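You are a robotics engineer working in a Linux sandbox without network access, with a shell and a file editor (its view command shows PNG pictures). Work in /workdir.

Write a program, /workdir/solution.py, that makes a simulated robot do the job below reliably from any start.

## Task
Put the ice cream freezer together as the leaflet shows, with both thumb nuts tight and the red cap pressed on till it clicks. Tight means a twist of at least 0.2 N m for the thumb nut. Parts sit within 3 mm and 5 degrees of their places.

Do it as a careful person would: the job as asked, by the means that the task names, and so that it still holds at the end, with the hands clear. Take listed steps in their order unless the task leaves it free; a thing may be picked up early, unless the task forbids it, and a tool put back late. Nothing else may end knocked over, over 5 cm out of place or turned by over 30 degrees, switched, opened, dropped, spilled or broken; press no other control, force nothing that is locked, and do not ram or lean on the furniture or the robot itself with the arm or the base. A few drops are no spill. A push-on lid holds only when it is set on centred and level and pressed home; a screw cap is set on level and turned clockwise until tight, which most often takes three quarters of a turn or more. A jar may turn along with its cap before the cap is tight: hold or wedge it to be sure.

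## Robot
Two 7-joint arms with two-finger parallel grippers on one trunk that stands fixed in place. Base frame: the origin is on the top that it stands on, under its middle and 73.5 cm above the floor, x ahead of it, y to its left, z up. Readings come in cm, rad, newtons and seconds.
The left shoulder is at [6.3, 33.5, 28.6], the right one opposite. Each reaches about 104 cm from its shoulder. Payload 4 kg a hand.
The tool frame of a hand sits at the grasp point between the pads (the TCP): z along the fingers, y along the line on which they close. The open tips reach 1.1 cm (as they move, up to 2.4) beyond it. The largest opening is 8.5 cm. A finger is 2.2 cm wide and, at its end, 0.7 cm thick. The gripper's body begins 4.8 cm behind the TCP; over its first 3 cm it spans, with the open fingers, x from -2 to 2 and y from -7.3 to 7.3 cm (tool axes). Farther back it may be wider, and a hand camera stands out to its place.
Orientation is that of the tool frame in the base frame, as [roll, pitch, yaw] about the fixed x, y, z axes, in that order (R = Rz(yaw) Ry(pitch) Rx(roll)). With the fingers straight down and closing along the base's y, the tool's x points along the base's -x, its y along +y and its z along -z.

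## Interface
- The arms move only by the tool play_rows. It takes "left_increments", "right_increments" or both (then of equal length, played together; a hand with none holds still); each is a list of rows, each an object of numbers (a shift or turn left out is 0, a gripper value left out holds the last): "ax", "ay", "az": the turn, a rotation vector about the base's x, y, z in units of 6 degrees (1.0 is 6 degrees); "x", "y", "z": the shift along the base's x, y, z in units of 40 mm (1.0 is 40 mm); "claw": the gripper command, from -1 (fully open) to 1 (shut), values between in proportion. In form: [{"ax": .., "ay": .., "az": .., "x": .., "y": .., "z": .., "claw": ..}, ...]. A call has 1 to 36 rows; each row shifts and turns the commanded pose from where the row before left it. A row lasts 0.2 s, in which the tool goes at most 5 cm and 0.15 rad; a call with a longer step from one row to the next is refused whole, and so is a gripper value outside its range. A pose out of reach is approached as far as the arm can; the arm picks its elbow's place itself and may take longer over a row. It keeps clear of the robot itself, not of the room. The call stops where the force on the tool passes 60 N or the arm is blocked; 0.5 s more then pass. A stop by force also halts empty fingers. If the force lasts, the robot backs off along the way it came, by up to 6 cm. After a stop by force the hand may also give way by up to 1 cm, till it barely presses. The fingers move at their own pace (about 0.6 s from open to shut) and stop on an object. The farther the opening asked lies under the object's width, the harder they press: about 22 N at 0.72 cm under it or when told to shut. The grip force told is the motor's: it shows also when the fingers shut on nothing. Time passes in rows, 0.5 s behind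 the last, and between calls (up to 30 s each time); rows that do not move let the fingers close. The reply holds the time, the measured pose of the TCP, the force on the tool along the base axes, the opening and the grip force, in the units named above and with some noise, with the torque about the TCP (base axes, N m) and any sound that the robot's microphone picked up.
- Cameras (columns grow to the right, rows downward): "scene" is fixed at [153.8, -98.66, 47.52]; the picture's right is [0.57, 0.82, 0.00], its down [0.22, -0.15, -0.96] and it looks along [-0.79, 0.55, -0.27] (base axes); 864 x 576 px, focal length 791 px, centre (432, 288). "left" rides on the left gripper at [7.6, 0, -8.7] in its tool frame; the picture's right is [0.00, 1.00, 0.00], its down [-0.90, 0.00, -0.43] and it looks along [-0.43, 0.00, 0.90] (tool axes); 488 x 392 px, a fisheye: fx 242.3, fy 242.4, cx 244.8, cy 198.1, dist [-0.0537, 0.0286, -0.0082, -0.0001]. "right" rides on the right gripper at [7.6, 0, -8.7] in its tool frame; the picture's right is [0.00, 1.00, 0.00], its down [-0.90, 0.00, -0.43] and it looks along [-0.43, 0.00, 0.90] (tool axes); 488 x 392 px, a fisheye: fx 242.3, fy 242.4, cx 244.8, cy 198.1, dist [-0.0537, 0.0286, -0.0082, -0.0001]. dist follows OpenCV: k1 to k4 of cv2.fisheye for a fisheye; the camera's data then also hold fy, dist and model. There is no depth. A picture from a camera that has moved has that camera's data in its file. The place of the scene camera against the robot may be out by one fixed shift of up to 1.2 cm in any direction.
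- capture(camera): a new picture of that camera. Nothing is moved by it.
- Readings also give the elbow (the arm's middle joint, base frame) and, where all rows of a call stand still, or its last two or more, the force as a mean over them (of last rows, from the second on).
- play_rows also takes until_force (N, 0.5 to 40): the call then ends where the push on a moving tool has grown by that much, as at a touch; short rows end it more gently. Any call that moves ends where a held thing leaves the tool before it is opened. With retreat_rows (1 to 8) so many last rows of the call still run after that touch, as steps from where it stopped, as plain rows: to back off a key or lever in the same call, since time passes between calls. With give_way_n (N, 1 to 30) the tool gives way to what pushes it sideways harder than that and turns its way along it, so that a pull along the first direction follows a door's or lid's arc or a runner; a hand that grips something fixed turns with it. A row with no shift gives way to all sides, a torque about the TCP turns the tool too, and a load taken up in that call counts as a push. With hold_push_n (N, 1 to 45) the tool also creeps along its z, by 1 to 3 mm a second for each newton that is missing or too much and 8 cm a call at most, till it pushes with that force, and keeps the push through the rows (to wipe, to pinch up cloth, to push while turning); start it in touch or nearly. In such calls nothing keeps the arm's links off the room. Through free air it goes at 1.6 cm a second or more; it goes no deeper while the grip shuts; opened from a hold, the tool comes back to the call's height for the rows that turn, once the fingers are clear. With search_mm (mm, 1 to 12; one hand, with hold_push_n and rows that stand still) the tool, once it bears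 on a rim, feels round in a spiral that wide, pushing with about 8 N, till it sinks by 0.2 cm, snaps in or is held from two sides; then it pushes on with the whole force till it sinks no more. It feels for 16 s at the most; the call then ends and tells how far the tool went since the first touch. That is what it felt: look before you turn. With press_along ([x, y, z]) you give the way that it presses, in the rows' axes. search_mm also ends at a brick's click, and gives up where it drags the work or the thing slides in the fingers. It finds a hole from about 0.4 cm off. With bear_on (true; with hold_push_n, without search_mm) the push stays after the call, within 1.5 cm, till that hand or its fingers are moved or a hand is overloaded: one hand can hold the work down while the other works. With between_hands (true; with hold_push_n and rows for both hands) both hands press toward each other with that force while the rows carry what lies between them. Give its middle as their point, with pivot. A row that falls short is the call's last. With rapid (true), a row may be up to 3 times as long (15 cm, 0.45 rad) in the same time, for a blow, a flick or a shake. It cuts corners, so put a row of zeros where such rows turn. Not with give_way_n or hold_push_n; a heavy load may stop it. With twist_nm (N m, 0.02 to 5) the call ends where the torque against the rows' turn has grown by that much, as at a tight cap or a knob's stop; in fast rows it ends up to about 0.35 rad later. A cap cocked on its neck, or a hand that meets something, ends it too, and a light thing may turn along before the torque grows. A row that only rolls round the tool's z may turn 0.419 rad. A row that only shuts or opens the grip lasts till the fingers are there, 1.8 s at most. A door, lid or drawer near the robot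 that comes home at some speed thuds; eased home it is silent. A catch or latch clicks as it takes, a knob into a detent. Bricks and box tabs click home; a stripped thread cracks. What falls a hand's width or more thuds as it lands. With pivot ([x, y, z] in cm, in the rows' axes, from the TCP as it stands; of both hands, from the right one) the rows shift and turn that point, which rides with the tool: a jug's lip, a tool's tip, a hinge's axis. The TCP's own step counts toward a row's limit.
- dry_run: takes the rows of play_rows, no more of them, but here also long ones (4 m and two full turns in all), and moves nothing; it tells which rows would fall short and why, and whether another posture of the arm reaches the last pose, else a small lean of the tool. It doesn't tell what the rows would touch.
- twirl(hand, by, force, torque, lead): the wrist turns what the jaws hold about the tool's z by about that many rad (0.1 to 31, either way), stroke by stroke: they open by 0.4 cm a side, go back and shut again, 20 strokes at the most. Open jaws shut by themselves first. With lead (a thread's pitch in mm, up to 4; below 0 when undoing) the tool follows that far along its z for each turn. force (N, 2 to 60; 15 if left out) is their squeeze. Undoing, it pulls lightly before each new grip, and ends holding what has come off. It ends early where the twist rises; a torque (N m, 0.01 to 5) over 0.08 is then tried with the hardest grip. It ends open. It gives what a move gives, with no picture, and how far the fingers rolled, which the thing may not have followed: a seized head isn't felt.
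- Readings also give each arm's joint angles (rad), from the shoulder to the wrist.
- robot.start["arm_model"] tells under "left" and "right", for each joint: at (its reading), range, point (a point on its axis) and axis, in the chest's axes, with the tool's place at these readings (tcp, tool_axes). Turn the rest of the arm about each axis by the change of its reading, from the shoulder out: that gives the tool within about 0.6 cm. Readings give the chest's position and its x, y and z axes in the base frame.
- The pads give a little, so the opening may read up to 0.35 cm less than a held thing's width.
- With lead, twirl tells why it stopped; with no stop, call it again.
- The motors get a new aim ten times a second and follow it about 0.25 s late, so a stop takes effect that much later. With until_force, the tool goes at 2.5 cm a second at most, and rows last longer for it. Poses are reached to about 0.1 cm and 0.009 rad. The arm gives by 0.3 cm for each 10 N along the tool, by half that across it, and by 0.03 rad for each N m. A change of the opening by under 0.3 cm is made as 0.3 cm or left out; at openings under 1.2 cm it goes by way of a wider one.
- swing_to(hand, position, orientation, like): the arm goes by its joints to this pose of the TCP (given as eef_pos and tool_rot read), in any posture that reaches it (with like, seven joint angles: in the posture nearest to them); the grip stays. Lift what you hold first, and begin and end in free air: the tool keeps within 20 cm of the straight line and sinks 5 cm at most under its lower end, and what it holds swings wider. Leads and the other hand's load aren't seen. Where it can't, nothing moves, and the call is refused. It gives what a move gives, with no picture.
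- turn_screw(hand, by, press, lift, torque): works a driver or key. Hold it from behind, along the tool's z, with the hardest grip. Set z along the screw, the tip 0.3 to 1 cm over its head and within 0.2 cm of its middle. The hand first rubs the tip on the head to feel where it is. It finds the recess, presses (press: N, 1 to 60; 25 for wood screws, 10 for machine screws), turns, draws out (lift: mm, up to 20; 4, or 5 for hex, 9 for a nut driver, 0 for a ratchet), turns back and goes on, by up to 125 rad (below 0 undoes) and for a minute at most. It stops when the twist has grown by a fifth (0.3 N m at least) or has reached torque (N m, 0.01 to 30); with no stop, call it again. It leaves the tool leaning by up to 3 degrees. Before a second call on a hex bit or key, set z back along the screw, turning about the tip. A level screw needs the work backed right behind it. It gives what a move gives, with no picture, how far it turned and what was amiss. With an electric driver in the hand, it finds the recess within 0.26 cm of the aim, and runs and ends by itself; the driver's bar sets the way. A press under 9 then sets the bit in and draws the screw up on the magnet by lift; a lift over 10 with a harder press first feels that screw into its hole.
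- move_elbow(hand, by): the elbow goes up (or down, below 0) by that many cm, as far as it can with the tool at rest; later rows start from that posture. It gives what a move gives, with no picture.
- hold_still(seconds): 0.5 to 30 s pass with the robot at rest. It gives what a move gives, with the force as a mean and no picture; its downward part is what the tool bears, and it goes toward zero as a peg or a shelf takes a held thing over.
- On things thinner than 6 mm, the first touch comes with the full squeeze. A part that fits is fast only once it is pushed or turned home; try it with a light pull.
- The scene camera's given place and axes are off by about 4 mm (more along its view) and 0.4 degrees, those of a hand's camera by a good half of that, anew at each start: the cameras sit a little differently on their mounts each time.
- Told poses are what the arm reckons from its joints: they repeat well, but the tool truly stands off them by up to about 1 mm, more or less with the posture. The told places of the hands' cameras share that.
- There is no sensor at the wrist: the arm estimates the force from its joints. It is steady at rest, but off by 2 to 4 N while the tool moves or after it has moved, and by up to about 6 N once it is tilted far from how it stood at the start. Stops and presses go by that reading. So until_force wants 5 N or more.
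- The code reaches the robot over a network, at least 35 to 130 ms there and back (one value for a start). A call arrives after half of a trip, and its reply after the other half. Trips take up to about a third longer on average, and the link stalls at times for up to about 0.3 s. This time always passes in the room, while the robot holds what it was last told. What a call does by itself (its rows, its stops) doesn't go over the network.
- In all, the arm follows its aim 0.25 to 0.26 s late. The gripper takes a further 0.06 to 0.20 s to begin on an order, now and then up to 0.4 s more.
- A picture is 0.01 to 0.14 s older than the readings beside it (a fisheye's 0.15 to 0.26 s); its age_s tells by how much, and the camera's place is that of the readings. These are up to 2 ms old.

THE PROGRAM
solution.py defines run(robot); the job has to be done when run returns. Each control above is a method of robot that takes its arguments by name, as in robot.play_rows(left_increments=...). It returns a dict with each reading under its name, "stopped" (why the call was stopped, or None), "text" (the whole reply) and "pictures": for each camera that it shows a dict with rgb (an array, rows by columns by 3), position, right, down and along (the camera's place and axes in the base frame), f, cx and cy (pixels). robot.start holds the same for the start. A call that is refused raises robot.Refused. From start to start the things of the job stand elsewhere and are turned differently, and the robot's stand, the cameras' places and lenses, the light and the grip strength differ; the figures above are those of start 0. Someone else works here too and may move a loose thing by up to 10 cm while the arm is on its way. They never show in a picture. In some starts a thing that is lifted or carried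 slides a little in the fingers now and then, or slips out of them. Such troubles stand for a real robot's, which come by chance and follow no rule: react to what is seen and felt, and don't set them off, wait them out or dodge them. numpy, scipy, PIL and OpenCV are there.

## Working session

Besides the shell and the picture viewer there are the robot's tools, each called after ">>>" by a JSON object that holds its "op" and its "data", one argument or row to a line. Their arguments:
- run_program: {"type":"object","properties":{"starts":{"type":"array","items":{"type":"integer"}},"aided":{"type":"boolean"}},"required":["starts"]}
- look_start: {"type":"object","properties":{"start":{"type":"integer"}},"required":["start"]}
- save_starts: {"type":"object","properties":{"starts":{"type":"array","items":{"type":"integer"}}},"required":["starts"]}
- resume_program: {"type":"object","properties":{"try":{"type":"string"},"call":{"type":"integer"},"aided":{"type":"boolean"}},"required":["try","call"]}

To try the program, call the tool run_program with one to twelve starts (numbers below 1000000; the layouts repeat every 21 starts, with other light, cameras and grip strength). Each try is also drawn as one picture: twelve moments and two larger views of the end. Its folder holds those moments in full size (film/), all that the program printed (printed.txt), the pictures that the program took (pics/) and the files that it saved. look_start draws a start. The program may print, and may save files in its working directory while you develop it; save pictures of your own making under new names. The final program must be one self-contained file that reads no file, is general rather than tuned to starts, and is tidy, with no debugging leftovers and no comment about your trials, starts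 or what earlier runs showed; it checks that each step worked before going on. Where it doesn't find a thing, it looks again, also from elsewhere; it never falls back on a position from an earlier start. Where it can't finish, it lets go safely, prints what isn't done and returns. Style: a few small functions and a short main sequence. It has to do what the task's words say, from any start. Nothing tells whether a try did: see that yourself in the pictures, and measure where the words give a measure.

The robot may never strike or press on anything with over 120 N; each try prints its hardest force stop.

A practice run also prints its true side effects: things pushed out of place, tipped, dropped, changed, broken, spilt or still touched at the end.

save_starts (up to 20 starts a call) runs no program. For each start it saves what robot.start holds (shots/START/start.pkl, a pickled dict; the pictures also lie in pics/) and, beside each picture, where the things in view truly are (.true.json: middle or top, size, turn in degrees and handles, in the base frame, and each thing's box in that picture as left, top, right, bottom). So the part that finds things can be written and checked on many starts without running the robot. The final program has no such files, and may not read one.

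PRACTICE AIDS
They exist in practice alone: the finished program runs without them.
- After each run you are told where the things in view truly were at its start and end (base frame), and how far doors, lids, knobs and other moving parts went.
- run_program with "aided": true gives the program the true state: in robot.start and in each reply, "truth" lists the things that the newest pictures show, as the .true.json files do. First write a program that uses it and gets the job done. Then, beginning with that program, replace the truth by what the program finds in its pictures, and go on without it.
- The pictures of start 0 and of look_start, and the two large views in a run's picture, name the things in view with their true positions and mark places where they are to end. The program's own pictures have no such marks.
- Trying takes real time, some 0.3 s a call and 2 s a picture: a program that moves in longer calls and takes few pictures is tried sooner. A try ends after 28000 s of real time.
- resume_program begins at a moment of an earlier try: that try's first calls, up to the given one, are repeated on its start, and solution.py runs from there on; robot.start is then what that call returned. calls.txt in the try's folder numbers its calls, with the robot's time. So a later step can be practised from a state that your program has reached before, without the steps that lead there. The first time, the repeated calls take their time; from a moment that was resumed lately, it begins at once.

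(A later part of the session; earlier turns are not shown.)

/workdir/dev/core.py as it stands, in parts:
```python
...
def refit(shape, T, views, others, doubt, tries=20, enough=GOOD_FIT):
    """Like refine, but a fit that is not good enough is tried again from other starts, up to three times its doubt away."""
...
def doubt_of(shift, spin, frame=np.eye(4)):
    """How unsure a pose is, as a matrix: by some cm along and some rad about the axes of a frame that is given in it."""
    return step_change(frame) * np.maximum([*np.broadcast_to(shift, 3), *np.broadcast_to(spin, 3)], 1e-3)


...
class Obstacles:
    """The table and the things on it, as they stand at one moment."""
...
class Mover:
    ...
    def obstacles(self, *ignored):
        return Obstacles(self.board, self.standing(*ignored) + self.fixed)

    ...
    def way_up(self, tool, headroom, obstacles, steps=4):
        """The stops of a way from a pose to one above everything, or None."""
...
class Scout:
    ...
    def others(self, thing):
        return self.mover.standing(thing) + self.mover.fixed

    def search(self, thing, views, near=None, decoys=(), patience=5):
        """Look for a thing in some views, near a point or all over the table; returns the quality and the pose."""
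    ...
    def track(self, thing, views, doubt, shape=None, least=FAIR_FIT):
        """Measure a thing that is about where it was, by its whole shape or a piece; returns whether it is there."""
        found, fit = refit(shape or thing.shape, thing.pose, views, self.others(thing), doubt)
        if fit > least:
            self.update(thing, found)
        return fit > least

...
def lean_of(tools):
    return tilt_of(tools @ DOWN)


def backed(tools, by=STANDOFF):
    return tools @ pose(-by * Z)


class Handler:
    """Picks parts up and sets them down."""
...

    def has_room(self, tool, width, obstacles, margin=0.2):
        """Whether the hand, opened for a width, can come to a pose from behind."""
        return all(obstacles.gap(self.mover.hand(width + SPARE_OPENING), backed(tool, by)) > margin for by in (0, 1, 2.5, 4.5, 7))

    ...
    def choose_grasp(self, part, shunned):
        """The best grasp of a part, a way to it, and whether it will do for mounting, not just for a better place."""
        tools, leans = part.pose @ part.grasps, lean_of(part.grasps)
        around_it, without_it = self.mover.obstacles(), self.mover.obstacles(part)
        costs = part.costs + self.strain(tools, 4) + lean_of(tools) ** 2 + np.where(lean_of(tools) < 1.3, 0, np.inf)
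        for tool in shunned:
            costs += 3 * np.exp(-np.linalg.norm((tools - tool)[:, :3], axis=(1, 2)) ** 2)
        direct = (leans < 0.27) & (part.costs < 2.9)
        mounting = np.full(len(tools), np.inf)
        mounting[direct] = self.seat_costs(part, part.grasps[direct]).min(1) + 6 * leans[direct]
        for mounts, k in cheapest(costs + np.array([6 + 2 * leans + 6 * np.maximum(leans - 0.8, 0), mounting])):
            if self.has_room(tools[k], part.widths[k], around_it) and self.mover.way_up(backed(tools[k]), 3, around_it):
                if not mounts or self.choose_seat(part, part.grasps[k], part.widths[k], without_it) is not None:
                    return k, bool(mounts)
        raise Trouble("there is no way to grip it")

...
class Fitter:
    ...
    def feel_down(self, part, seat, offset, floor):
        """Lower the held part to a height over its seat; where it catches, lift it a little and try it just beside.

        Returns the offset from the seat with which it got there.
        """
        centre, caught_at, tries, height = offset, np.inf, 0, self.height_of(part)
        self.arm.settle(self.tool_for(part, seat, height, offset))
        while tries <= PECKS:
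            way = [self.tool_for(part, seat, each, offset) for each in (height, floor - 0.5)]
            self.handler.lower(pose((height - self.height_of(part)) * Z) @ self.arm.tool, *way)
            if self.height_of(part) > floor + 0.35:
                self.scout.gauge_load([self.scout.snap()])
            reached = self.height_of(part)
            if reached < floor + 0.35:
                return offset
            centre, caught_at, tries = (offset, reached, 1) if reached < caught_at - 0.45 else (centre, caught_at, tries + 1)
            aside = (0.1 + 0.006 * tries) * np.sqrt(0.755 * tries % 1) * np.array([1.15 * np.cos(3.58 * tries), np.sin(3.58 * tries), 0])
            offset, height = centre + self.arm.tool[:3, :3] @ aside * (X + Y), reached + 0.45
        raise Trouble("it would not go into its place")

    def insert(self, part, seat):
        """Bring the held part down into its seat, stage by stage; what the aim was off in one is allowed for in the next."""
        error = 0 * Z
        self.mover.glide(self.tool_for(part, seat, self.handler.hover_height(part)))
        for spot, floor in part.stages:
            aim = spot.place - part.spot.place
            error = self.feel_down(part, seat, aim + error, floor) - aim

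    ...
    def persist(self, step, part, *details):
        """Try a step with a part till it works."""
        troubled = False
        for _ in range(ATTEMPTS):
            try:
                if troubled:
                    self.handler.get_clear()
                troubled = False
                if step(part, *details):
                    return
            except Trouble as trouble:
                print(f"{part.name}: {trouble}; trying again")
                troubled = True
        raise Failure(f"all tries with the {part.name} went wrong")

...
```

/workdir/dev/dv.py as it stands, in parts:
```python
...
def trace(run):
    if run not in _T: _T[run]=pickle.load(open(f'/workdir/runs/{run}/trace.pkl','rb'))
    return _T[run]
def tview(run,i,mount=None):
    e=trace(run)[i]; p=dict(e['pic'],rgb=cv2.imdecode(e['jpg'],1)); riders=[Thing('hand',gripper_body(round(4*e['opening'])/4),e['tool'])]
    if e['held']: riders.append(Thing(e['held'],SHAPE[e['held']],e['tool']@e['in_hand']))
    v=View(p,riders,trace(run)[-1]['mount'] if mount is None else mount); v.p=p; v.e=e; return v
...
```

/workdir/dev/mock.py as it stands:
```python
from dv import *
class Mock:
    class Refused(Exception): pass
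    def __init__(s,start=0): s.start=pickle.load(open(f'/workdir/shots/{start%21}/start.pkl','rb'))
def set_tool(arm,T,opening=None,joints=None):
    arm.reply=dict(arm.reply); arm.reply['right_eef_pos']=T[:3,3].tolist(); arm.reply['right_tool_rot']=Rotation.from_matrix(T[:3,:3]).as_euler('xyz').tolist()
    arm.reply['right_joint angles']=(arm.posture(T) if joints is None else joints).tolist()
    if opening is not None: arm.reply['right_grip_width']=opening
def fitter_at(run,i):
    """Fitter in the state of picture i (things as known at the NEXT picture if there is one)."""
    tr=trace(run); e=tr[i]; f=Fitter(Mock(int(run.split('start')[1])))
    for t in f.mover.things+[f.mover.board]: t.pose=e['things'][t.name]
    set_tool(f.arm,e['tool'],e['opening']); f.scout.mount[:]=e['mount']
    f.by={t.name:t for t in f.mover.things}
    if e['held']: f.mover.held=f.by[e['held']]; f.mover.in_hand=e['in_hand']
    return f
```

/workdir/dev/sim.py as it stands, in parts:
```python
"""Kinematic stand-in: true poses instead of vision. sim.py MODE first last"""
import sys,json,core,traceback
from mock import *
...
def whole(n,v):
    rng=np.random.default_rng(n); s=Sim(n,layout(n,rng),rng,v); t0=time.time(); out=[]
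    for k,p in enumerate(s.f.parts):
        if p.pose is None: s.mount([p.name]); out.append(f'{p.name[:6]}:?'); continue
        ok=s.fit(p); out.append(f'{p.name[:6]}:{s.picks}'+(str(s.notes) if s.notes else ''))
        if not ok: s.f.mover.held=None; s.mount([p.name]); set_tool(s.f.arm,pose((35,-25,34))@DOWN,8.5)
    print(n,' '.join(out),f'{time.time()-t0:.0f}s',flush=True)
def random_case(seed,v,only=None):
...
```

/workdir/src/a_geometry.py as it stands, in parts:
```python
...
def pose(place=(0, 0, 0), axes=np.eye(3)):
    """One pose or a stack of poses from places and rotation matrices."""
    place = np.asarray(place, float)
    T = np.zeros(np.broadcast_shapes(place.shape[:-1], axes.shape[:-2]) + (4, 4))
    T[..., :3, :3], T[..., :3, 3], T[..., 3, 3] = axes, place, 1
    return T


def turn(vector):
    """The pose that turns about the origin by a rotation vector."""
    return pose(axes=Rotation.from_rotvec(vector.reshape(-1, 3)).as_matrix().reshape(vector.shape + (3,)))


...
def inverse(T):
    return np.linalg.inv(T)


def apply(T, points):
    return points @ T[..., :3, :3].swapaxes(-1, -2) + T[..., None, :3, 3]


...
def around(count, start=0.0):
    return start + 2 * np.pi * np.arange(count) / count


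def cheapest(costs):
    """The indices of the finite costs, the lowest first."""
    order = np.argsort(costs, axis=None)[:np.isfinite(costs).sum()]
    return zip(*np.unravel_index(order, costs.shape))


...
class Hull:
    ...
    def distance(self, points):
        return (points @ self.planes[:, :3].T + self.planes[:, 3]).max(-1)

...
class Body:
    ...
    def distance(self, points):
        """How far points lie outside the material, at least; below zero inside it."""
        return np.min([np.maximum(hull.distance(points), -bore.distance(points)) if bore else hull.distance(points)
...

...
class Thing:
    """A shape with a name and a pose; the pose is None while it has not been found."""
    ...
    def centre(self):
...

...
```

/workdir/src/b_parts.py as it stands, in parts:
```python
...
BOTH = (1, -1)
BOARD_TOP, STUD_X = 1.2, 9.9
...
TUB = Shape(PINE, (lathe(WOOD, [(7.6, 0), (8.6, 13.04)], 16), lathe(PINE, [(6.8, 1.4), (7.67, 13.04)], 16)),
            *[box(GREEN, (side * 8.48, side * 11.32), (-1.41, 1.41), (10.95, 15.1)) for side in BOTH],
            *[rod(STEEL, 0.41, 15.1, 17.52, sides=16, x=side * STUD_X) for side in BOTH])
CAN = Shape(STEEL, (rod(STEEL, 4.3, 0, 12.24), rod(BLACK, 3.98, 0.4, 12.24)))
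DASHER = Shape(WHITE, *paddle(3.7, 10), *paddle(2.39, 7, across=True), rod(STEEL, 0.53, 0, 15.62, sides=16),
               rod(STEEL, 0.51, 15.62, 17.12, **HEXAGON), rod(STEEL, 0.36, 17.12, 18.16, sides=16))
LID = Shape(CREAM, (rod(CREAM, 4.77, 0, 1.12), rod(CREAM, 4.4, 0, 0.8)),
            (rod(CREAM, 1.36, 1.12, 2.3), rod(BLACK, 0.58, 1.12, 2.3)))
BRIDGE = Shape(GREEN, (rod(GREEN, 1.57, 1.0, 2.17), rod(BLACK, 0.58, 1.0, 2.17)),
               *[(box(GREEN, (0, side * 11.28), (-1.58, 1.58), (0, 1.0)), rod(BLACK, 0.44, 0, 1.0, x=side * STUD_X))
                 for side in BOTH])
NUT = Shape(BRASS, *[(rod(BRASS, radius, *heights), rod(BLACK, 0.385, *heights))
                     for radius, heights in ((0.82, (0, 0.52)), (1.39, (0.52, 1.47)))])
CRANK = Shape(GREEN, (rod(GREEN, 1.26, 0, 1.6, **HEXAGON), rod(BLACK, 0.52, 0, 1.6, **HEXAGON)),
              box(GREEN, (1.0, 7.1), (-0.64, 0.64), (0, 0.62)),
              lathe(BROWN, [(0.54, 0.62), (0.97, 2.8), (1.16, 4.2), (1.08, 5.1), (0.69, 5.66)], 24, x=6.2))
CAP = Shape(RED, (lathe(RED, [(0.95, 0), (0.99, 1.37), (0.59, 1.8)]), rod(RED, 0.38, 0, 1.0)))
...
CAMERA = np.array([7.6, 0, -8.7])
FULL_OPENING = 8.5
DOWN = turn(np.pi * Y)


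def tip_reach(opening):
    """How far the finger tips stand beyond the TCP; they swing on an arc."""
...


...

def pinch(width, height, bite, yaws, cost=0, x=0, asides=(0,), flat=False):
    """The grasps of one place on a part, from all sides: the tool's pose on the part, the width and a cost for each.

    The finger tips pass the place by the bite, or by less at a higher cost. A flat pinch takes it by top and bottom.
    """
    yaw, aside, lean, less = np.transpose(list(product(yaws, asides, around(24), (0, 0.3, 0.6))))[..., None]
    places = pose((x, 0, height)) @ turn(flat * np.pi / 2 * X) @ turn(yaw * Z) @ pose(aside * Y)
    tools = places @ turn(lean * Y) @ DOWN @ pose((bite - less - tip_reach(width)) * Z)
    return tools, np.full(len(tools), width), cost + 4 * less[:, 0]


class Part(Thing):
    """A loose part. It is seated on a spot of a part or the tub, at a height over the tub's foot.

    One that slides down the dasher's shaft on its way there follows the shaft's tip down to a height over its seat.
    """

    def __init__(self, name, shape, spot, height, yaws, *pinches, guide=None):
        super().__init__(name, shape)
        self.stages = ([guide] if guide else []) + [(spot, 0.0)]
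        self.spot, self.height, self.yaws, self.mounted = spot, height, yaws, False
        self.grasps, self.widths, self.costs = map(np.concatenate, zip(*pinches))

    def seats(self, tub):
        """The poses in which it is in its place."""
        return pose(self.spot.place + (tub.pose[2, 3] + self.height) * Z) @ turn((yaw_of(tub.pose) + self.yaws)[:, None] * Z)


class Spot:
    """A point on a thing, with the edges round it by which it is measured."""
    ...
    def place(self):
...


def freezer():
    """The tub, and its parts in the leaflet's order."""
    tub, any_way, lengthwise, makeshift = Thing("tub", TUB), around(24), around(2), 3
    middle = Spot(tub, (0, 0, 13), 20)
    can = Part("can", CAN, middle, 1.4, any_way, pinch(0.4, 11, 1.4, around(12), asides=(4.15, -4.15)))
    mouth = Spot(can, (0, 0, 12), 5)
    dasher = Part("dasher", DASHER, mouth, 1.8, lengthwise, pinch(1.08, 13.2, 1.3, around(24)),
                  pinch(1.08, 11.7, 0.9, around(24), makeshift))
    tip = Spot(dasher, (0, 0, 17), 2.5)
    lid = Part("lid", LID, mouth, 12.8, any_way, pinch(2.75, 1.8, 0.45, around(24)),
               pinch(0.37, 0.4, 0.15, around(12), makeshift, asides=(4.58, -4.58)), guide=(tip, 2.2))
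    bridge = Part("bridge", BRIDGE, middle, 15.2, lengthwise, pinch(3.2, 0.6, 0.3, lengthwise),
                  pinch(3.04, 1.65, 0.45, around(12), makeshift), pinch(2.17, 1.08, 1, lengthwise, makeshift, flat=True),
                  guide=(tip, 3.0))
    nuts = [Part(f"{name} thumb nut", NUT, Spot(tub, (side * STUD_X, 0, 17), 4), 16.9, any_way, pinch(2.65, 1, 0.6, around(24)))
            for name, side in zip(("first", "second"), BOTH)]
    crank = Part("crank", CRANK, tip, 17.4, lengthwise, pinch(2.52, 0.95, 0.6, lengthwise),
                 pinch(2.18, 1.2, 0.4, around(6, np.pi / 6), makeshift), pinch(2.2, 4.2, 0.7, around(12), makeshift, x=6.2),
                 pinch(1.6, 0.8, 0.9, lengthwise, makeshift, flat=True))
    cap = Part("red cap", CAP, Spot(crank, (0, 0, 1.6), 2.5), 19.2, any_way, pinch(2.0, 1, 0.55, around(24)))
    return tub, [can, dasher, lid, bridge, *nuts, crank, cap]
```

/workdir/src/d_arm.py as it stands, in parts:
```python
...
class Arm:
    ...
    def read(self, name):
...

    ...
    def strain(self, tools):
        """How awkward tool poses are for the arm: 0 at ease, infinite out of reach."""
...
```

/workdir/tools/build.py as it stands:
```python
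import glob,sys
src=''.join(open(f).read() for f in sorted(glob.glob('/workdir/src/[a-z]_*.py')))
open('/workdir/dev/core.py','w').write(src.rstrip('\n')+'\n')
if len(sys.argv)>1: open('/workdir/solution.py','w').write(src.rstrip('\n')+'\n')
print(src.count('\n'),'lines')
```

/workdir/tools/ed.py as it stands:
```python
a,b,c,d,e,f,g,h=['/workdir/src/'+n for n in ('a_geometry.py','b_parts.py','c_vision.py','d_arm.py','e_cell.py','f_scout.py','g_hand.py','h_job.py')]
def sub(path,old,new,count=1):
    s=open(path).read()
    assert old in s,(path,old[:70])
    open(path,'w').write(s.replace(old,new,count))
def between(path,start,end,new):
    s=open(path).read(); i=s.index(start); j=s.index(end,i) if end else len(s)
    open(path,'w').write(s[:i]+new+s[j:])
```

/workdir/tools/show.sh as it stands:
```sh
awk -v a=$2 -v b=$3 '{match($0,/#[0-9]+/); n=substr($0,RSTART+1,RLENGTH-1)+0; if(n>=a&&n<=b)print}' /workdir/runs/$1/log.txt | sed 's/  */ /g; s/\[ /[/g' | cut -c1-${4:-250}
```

```bash
cd /workdir/dev && cat > why.py <<'E'
import sim,sys,warnings; warnings.simplefilter('ignore')
from sim import *
def choose(self,part,shunned,orig=Handler.choose_grasp):
    try: return orig(self,part,shunned)
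    except Trouble: pass
    m=self.mover; tools=part.pose@part.grasps; ok=(lean_of(tools)<1.5); reach=np.isfinite(self.strain(tools,4))
    rows=[]; ob=m.obstacles(); rest=m.obstacles(part); far=Thing('x',NUT,pose((0,200,0))); ground=Obstacles(m.board,[far]); own=Obstacles(Thing('b',BOARD,None),[part])
    for k in np.flatnonzero(ok&reach):
        hand=m.hand(part.widths[k]+SPARE_OPENING); rows.append((min(ob.gap(hand,backed(tools[k],by)) for by in (0,2.5,7)),k))
    rows.sort(reverse=True); print(part.name,part.centre.round(1),'z',part.pose[:3,2].round(2),'tub',(part.centre-self.tub.centre)[:2].round(1),'n',ok.sum(),(ok&reach).sum())
    for g,k in rows[:3]:
        hand=m.hand(part.widths[k]+SPARE_OPENING); P=apply(inverse(tools[k]),apply(part.pose,part.shape.cloud))
        print(f'    gap {g:.2f} ground {ground.gap(hand,tools[k]):.2f} own {hand.distance(P).min():.2f} w {part.widths[k]} cost {part.costs[k]:.1f} lean {np.degrees(lean_of(part.grasps[k])):.0f} tool {np.degrees(lean_of(tools[k])):.0f}', 'way' if m.way_up(backed(tools[k]),3,ob) else 'NOWAY')
    raise KeyboardInterrupt
Handler.choose_grasp=choose
for i in eval(sys.argv[2]):
    print(i,end=' ')
    try: whole(i,False) if sys.argv[1]=='whole' else random_case(i,False,None if sys.argv[1]=='random' else int(sys.argv[1]))
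    except KeyboardInterrupt: pass
E
export OMP_NUM_THREADS=1; python why.py random "[14,57,322,122,127,8,0,171,96,113,132,374,13,145,153,116,276,87]"; python why.py whole "[2,8]"
```

```text
14 can [ 38.3 -20.8   5.5] z [0.78 0.63 0.  ] tub [-18.5  -6.1] n 720 341
    gap -0.93 ground 0.73 own -0.93 w 0.4 cost 2.4 lean 60 tool 38 way
    gap -1.04 ground 0.49 own -1.04 w 0.4 cost 1.2 lean 60 tool 38 way
    gap -1.09 ground 3.51 own -1.09 w 0.4 cost 2.4 lean 90 tool 24 way
57 can [31.7 -9.9  5.5] z [ 1.   0.1 -0. ] tub [-23.    6.2] n 768 356
    gap -0.62 ground -0.62 own -0.23 w 0.4 cost 2.4 lean 45 tool 46 way
    gap -0.62 ground -0.62 own -0.23 w 0.4 cost 2.4 lean 45 tool 46 way
    gap -0.63 ground -0.63 own -0.37 w 0.4 cost 1.2 lean 45 tool 46 way
322 can [ 28.9 -24.2   7.3] z [-0. -0. -1.] tub [-21.   -4.7] n 792 278
    gap -1.62 ground -0.99 own -1.62 w 0.4 cost 2.4 lean 120 tool 60 way
    gap -1.63 ground -0.99 own -1.63 w 0.4 cost 2.4 lean 120 tool 60 way
    gap -1.65 ground -1.26 own -1.65 w 0.4 cost 2.4 lean 120 tool 60 way
122 crank [ 93.6 -28.1   1.3] z [ 0.89 -0.45  0.1 ] tub [ 41.2 -11.1] n 720 109
    gap 0.08 ground 0.08 own 0.19 w 2.2 cost 5.4 lean 135 tool 51 way
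    gap -0.11 ground -0.11 own 0.01 w 2.2 cost 4.2 lean 135 tool 51 way
    gap -0.30 ground -0.30 own -0.10 w 2.2 cost 3.0 lean 135 tool 51 way
127 dasher [ -4.2 -17.3   2. ] z [ 0.98 -0.01 -0.18] tub [-52.3  -0.8] n 1560 895
    gap 0.20 ground 0.20 own 0.60 w 1.08 cost 5.4 lean 90 tool 26 way
    gap 0.13 ground 0.20 own 0.60 w 1.08 cost 5.4 lean 90 tool 26 way
    gap 0.08 ground 0.08 own 0.20 w 1.08 cost 5.4 lean 120 tool 30 way
8 dasher [ 22.9 -19.    3.1] z [-0.94 -0.3  -0.19] tub [-29.4  -1.6] n 1548 988
    gap 0.03 ground 0.03 own 0.20 w 1.08 cost 5.4 lean 120 tool 28 way
    gap 0.03 ground 0.03 own 0.20 w 1.08 cost 5.4 lean 120 tool 28 way
    gap -0.10 ground 0.01 own -0.18 w 1.08 cost 4.2 lean 105 tool 22 way
0 first thumb nut [ 40.7 -15.    1.9] z [ 0.  0. -1.] tub [-10.3   2. ] n 792 470
    gap 0.06 ground 0.06 own 0.74 w 2.65 cost 2.4 lean 150 tool 30 way
    gap 0.06 ground 0.06 own 0.74 w 2.65 cost 2.4 lean 150 tool 30 way
    gap -0.10 ground 0.06 own 0.74 w 2.65 cost 2.4 lean 150 tool 30 way
171 first thumb nut [ 58.  -27.    2.6] z [-0.38  0.92  0.  ] tub [ 9.4 -2.9] n 744 395
    gap -0.23 ground -0.23 own 0.74 w 2.65 cost 2.4 lean 135 tool 49 way
    gap -0.31 ground 0.52 own 0.74 w 2.65 cost 2.4 lean 120 tool 31 way
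    gap -0.31 ground 0.52 own 0.74 w 2.65 cost 2.4 lean 120 tool 31 way
96 first thumb nut [ 47.8 -28.5   1.9] z [ 0. -0. -1.] tub [  0.2 -14.1] n 792 481
    gap 0.17 ground 0.34 own 0.74 w 2.65 cost 2.4 lean 165 tool 15 way
    gap 0.09 ground 0.34 own 0.74 w 2.65 cost 2.4 lean 165 tool 15 way
    gap 0.07 ground 0.34 own 0.74 w 2.65 cost 2.4 lean 165 tool 15 way
113 lid [ 17.  -34.8   2.1] z [-0.17 -0.09  0.98] tub [-35.3 -17.4] n 1674 353
    gap 0.20 ground 0.47 own 0.13 w 2.75 cost 2.4 lean 45 tool 43 way
    gap 0.18 ground 0.78 own 0.16 w 2.75 cost 2.4 lean 45 tool 35 way
    gap 0.16 ground 0.76 own 0.16 w 2.75 cost 2.4 lean 45 tool 34 way
132 lid [ 17.6 -10.7   5.9] z [-0.67 -0.74 -0.  ] tub [-32.8   5.9] n 1464 703
    gap 0.19 ground 2.12 own 0.05 w 0.37 cost 5.4 lean 135 tool 45 way
    gap 0.17 ground 1.13 own 0.10 w 0.37 cost 5.4 lean 135 tool 50 way
    gap 0.17 ground 1.55 own 0.10 w 0.37 cost 5.4 lean 135 tool 50 way
374 lid [ 26.6 -11.1   5.9] z [-0.98  0.18 -0.  ] tub [-25.8   5.9] n 1464 797
    gap 0.13 ground 1.32 own 0.13 w 2.75 cost 2.4 lean 45 tool 57 way
    gap 0.12 ground 0.60 own 0.12 w 2.75 cost 2.4 lean 45 tool 66 way
    gap 0.11 ground 0.36 own 0.11 w 2.75 cost 0.0 lean 15 tool 78 way
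13 red cap [ 48.3 -15.3   2.2] z [-0.8  -0.59  0.03] tub [-6.2  8.4] n 714 323
    gap -0.50 ground -0.43 own 0.76 w 2.0 cost 2.4 lean 75 tool 34 way
    gap -0.50 ground -0.43 own 0.76 w 2.0 cost 2.4 lean 75 tool 34 way
    gap -0.51 ground -0.51 own 0.76 w 2.0 cost 2.4 lean 90 tool 47 way
145 red cap [34.7 -3.2  1. ] z [1.   0.   0.03] tub [-10.4  12.6] n 714 372
    gap -0.34 ground -0.34 own 0.76 w 2.0 cost 2.4 lean 120 tool 36 way
    gap -0.34 ground -0.34 own 0.76 w 2.0 cost 2.4 lean 120 tool 36 way
    gap -0.36 ground -0.36 own 0.76 w 2.0 cost 0.0 lean 135 tool 47 way
153 red cap [ 43.8 -26.7   2.2] z [-0.98  0.21  0.03] tub [ -6.6 -10.1] n 738 339
    gap -0.16 ground -0.16 own 0.76 w 2.0 cost 2.4 lean 75 tool 28 way
    gap -0.16 ground -0.16 own 0.76 w 2.0 cost 2.4 lean 75 tool 28 way
    gap -0.17 ground 0.04 own 0.76 w 2.0 cost 2.4 lean 90 tool 24 way
116 second thumb nut [ 87.6 -24.8   1. ] z [ 0.35 -0.02  0.93] tub [37.  -8.3] n 822 135
    gap 0.10 ground 0.10 own 0.74 w 2.65 cost 2.4 lean 45 tool 30 way
    gap 0.10 ground 0.10 own 0.74 w 2.65 cost 2.4 lean 45 tool 30 way
    gap -0.03 ground -0.03 own 0.74 w 2.65 cost 2.4 lean 45 tool 26 way
276 second thumb nut [ 89.  -36.4   1.4] z [0.4  0.92 0.  ] tub [ 40.4 -12.3] n 744 160
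    gap -0.32 ground -0.32 own 0.74 w 2.65 cost 2.4 lean 120 tool 38 way
    gap -0.32 ground -0.32 own 0.74 w 2.65 cost 2.4 lean 120 tool 38 way
    gap -0.37 ground -0.37 own 0.74 w 2.65 cost 0.0 lean 90 tool 24 way
87 second thumb nut [ 89.1 -32.9   0.7] z [-0.  0. -1.] tub [40.5 -8.8] n 792 149
    gap 0.06 ground 0.06 own 0.74 w 2.65 cost 2.4 lean 150 tool 30 way
    gap -0.01 ground -0.01 own 0.74 w 2.65 cost 2.4 lean 150 tool 30 way
    gap -0.01 ground -0.01 own 0.74 w 2.65 cost 2.4 lean 150 tool 30 way
2 first thumb nut [ 87.2 -27.7   1. ] z [ 0.36 -0.01  0.93] tub [ 37.2 -12. ] n 828 152
    gap 0.03 ground 0.03 own 0.74 w 2.65 cost 2.4 lean 45 tool 28 way
    gap 0.03 ground 0.03 own 0.74 w 2.65 cost 2.4 lean 45 tool 28 way
    gap -0.05 ground -0.05 own 0.74 w 2.65 cost 2.4 lean 45 tool 26 way
8 lid [ 17.6 -34.5   2.1] z [-0.19 -0.1   0.98] tub [-34.7 -17.1] n 1638 340
    gap 0.18 ground 0.93 own 0.13 w 2.75 cost 2.4 lean 45 tool 33 way
    gap 0.18 ground 0.63 own 0.16 w 2.75 cost 2.4 lean 45 tool 37 way
    gap 0.16 ground 0.72 own 0.16 w 2.75 cost 2.4 lean 45 tool 34 way
```

```bash
cd /workdir && for f in runs/0[23]*/log.txt; do grep -H -B7 "left the tool\|slipped out" $f | grep -v "^--" | sed 's/  */ /g; s/runs\///; s/\/log.txt//' | grep "pick opening\|left the tool\|! \|lower short" | cut -c1-150 | uniq; done | head -70
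```

```text
030_start1-[ 164.8 160 #79] pick opening 0.43
030_start1:[ 167.6 165 #81] ~ swing_to ['heard: thud'] stopped (right hand): the held thing left the tool; the commanded pose is now the measured one
030_start1:[ 169.6 165 #81] ! sight it slipped out of the fingers
030_start13:[ 935.2 764 #446] ! pick it slipped out of the fingers
030_start13:[2404.0 2086 #1680] ~ play_rows [] stopped in row 1 (right hand): the held thing left the tool; the commanded pose is now the measured one
030_start13:[2408.6 2087 #1683] ! insert it slipped out of the fingers
030_start9-[ 286.2 263 #138] pick opening 1.08
030_start9:[ 286.2 265 #139] ~ play_rows ['heard: thud'] stopped in row 10 (right hand): the held thing left the tool; the commanded pose is now the m
030_start9:[ 289.1 265 #139] ! sight it slipped out of the fingers
031_start13-[ 928.9 881 #358] lower short [ 0.03 -0.07 0. ] F [-0.7 1.2 1.9]
031_start13:[ 930.6 884 #360] ~ play_rows [] stopped in row 6 (right hand): the held thing left the tool; the commanded pose is now the measured one
031_start13:[ 932.1 884 #360] ! pick it slipped out of the fingers
031_start13-[1395.9 1197 #488] lower short [ 0.02 -0.07 -0.01] F [-0.6 1.5 1.5]
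031_start13-[1399.9 1202 #492] pick opening 2.27
031_start13:[1417.1 1214 #497] ~ play_rows ['heard: thud'] stopped in row 2 (right hand): the held thing left the tool; the commanded pose is now the 
031_start13:[1418.5 1214 #497] ! set_down it slipped out of the fingers
031_start6-[ 761.5 873 #356] lower short [0.03 0.03 0.04] F [ 2. -0.8 2.2]
031_start6-[ 766.0 877 #360] pick opening 2.71
031_start6:[ 767.5 879 #362] ~ play_rows [] stopped in row 7 (right hand): the held thing left the tool; the commanded pose is now the measured one
031_start6:[ 769.4 879 #362] ! sight it slipped out of the fingers
031_start9-[ 151.9 308 #69] lower short [ 0.02 -0.01 0.04] F [-1. -0.3 1.6]
031_start9:[ 154.8 310 #71] ! pick it slipped out of the fingers
```

```bash
cd /workdir && cat > tmp/e1.py <<'E'
import sys; sys.path.insert(0,'/workdir/tools')
from ed import *
between(b,'def pinch(','class Part(','''def pinch(width, height, bite, yaws, cost=0, x=0, asides=(0,), flat=False):
    """The grasps of one place on a part, from all sides: the tool's pose on the part, the width and a cost for each.

    The finger tips pass the place by the bite; less of it, or a hold off the pads' middle, costs more.
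    A flat pinch takes the part by its top and bottom.
    """
    yaw, aside, lean, less, off = np.transpose(list(product(yaws, asides, around(24), (0, 0.3, 0.6), (0, 0.6, -0.6))))[..., None]
    places = pose((x, 0, height)) @ turn(flat * np.pi / 2 * X) @ turn(yaw * Z) @ pose(aside * Y)
    tools = places @ turn(lean * Y) @ DOWN @ pose(off * X + (bite - less - tip_reach(width)) * Z)
    return tools, np.full(len(tools), width), (cost + 4 * less + MAKESHIFT * (off != 0))[:, 0]


''')
sub(b,"FULL_OPENING = 8.5\n","FULL_OPENING = 8.5\nMAKESHIFT = 3  # the cost from which a grasp only serves to bring a part to a better place\n")
between(b,'def freezer(',None,'''def freezer():
    """The tub, and its parts in the leaflet's order."""
    tub, any_way, lengthwise, walls = Thing("tub", TUB), around(24), around(2), (4.15, -4.15)
    middle = Spot(tub, (0, 0, 13), 20)
    can = Part("can", CAN, middle, 1.4, any_way, pinch(0.4, 11, 1.4, around(12), asides=walls),
               pinch(0.4, 11.8, 0.8, around(12), MAKESHIFT, asides=walls), slack=3)
    mouth = Spot(can, (0, 0, 12), 5)
    dasher = Part("dasher", DASHER, mouth, 1.8, lengthwise, pinch(1.08, 13.2, 1.3, around(24)),
                  pinch(1.08, 11.7, 0.9, around(24), MAKESHIFT), slack=3)
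    tip = Spot(dasher, (0, 0, 17), 2.5)
    lid = Part("lid", LID, mouth, 12.8, any_way, pinch(2.75, 1.8, 0.45, around(24)),
               pinch(0.37, 0.4, 0.15, around(12), MAKESHIFT, asides=(4.58, -4.58)), guide=(tip, 2.2))
    bridge = Part("bridge", BRIDGE, middle, 15.2, lengthwise, pinch(3.2, 0.6, 0.3, lengthwise),
                  pinch(3.04, 1.65, 0.45, around(12), MAKESHIFT), pinch(2.17, 1.08, 1, lengthwise, MAKESHIFT, flat=True), guide=(tip, 3.0))
    nuts = [Part(f"{name} thumb nut", NUT, Spot(tub, (side * STUD_X, 0, 17), 4), 16.9, any_way, pinch(2.65, 1, 0.6, around(24)),
                 pinch(1.47, 0.73, 0.8, lengthwise, MAKESHIFT, flat=True)) for name, side in zip(("first", "second"), BOTH)]
    crank = Part("crank", CRANK, tip, 17.4, lengthwise, pinch(2.52, 0.95, 0.6, lengthwise),
                 pinch(2.18, 1.2, 0.4, around(6, np.pi / 6), MAKESHIFT), pinch(2.2, 4.2, 0.7, around(12), MAKESHIFT, x=6.2),
                 pinch(1.6, 0.8, 0.9, lengthwise, MAKESHIFT, flat=True))
    cap = Part("red cap", CAP, tip, 19.2, any_way, pinch(2.0, 1, 0.55, around(24)),
               pinch(1.8, 0.9, 0.6, lengthwise, MAKESHIFT, flat=True))
    return tub, [can, dasher, lid, bridge, *nuts, crank, cap]
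''')
sub(b,'''    One that slides down the dasher's shaft on its way there follows the shaft's tip down to a height over its seat.
''','''    One that slides down the dasher's shaft on its way there follows the shaft's tip down to a height over its seat.
    Within its slack over the seat there is nothing left that it could catch on.
''')
sub(b,"*pinches, guide=None):","*pinches, guide=None, slack=0.35):")
sub(b,"self.spot, self.height, self.yaws, self.mounted = spot, height, yaws, False","self.spot, self.height, self.yaws, self.slack, self.mounted = spot, height, yaws, slack, False")
sub(h,"floor + 0.35","floor + part.slack",2)
sub(g,"(part.costs < 2.9)","(part.costs < MAKESHIFT)")
sub(g,'''        for mounts, k in cheapest(costs + np.array([6 + 2 * leans + 6 * np.maximum(leans - 0.8, 0), mounting])):
            if self.has_room(tools[k], part.widths[k], around_it) and''','''        costs = costs + np.array([6 + 2 * leans + 6 * np.maximum(leans - 0.8, 0), mounting])
        for margin, (mounts, k) in product((0.2, 0.05), cheapest(costs)):
            if self.has_room(tools[k], part.widths[k], around_it, margin) and''')
sub(g,"def has_room(self, tool, width, obstacles, margin=0.2):","def has_room(self, tool, width, obstacles, margin):")
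E
python tmp/e1.py && python tools/build.py && cd dev && sed -i 's/^import sys,json,core,traceback/import sys,json,core,traceback,warnings; warnings.simplefilter("ignore")/' sim.py && export OMP_NUM_THREADS=1 && (timeout 560 python sim.py random "range(0,400,2)" > ../tmp/s1.txt 2>&1 &  timeout 560 python sim.py random "range(1,400,2)" > ../tmp/s2.txt 2>&1; wait); cat ../tmp/s1.txt ../tmp/s2.txt > ../tmp/s.txt; wc -l ../tmp/s.txt; grep -c FAIL ../tmp/s.txt; grep -v "picks [123] \[\]" ../tmp/s.txt | sed 's/; trying again//g' | cut -c1-200 | sort -k4,4 | head -90
```

```text
1415 lines
240 ../tmp/s.txt
7
ok   256 L4 bridge at [ 71. -20.   2.] tilt 180 picks 4 ['! bridge: there is no place to set it down'] 24s
FAIL 14 L14 can at [ 38. -21.   5.] tilt 90 picks 0 ['! can: there is no way to grip it'] 72s
FAIL 200 L11 can at [ 35. -24.   5.] tilt 90 picks 0 ['! can: there is no way to grip it'] 77s
FAIL 322 L7 can at [ 29. -24.   7.] tilt 180 picks 0 ['! can: there is no way to grip it'] 77s
FAIL 57 L15 can at [ 32. -10.   5.] tilt 90 picks 0 ['! can: there is no way to grip it'] 55s
FAIL 98 L14 can at [ 31. -23.   5.] tilt 90 picks 0 ['! can: there is no way to grip it'] 67s
ok   210 L0 crank at [ 82. -21.   2.] tilt 84 picks 4 [] 2s
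ok   194 L5 first thumb nut at [ 62. -35.   3.] tilt 90 picks 2 ['twirl tilt 4'] 1s
FAIL 145 L19 red cap at [35. -3.  1.] tilt 88 picks 0 ['! red cap: there is no way to grip it'] 60s
FAIL 91 L7 second thumb nut at [ 43. -27.   3.] tilt 90 picks 0 ['! second thumb nut: there is no way to grip it'] 72s
```

```bash
cd /workdir/dev && cat > ../tools/u9.py <<'E'
import sys,re; sys.path.insert(0,'/workdir/dev')
from mock import *
for d in sorted(glob.glob('/workdir/runs/03*')):
    run=d.split('/')[-1]; L=open(d+'/log.txt').read().split('\n')
    for name in ('crank','red cap'):
        idx=[i for i,l in enumerate(L) if f'> insert {name}' in l]
        if not idx: continue
        i=idx[-1]; p=int(re.search(r' p(\d+) ',L[i-1])[1]); j=i+1; got=None; n=0
        while j<len(L) and re.search('lower|gauge|~',L[j]):
            if 'part at' in L[j]: got=np.array(re.search(r'part at \[(.*)\]',L[j])[1].split(),float); n+=1
            j+=1
        f=fitter_at(run,p+1 if trace(run)[p+1]['held'] else p); views=[tview(run,k) for k in (p-1,p)]; sc=f.scout; tub=f.tub; dasher=f.by['dasher']; tip=f.by['crank'].spot
        for t in f.parts: t.mounted=True
        sc.track(tub,views,doubt_of(0.3*(X+Y),0.03*Z)); base=tub.pose[:2,3].copy(); before=tip.place[:2]-base
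        T,s=refit(tip.edges,dasher.pose,views,sc.others(dasher),doubt_of(0.1*(X+Y),0)); a=(T[:3]@tip.point)[:2]-base
        T0=pose(np.append(-before,0))@dasher.pose
        T,s2=refit(tip.edges,T0,views,sc.others(dasher),doubt_of(0.06*(X+Y),0),tries=8); b=(T[:3]@tip.point)[:2]-base
        print(f'{run:12s} {name:7s} n {n:2d} z {got[2]:.1f} got',got[:2]-base,'prior',before,'tip',a,f'{s:.2f}','from centre',b,f'{s2:.2f}')
E
OMP_NUM_THREADS=1 python ../tools/u9.py
```

```text
030_start7   crank   n  3 z 18.8 got [-0.01  0.03] prior [-0.09  0.05] tip [-0.08  0.07] 0.46 from centre [-0.08  0.06] 0.46
030_start7   red cap n  1 z 20.2 got [-0.08  0.08] prior [-0.09  0.05] tip [0.04 0.1 ] 0.39 from centre [0.03 0.09] 0.38
031_start13  crank   n  1 z 18.5 got [-0.   -0.12] prior [ 0.01 -0.25] tip [ 0.02 -0.13] 0.63 from centre [ 0.01 -0.11] 0.61
031_start13  red cap n  1 z 20.4 got [ 0.03 -0.12] prior [ 0.02 -0.13] tip [-0.01 -0.15] 0.58 from centre [-0.01 -0.15] 0.58
031_start14  crank   n  1 z 18.8 got [-0.03 -0.02] prior [-0.04 -0.06] tip [-0.05 -0.04] 0.66 from centre [-0.05 -0.04] 0.66
031_start14  red cap n  1 z 20.4 got [-0.08 -0.03] prior [-0.06 -0.03] tip [-0.14  0.02] 0.55 from centre [-0.12  0.03] 0.54
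031_start15  crank   n  1 z 18.7 got [-0.05  0.05] prior [-0.2   0.08] tip [-0.08  0.14] 0.48 from centre [-0.06  0.12] 0.46
031_start15  red cap n 31 z 20.4 got [-0.03  0.17] prior [-0.1   0.15] tip [-0.23  0.08] 0.44 from centre [-0.12  0.06] 0.37
031_start18  crank   n  1 z 18.5 got [ 0.01 -0.13] prior [-0.14 -0.23] tip [-0.04 -0.18] 0.59 from centre [-0.02 -0.15] 0.59
031_start18  red cap n  4 z 20.4 got [-0.02 -0.14] prior [-0.05 -0.19] tip [-0.04 -0.16] 0.51 from centre [-0.03 -0.14] 0.51
031_start2   crank   n  1 z 18.6 got [0.09 0.11] prior [-0.23 -0.22] tip [-0.04  0.05] 0.49 from centre [-0.03  0.05] 0.51
031_start2   red cap n  1 z 20.4 got [0.14 0.04] prior [-0.04  0.05] tip [ 0.02 -0.  ] 0.50 from centre [ 0.02 -0.  ] 0.50
031_start6   crank   n  1 z 18.6 got [-0.04  0.06] prior [ 0.01 -0.02] tip [0.   0.04] 0.55 from centre [-0.    0.04] 0.55
031_start6   red cap n  7 z 20.5 got [ 0.05 -0.03] prior [-0.01  0.05] tip [0.03 0.05] 0.50 from centre [0.01 0.03] 0.48
031_start9   crank   n  1 z 18.5 got [-0.04 -0.08] prior [-0.1  -0.24] tip [-0.04 -0.12] 0.58 from centre [-0.03 -0.11] 0.57
031_start9   red cap n  1 z 20.4 got [-0.11 -0.12] prior [-0.04 -0.12] tip [-0.16 -0.06] 0.46 from centre [-0.08 -0.09] 0.44
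```

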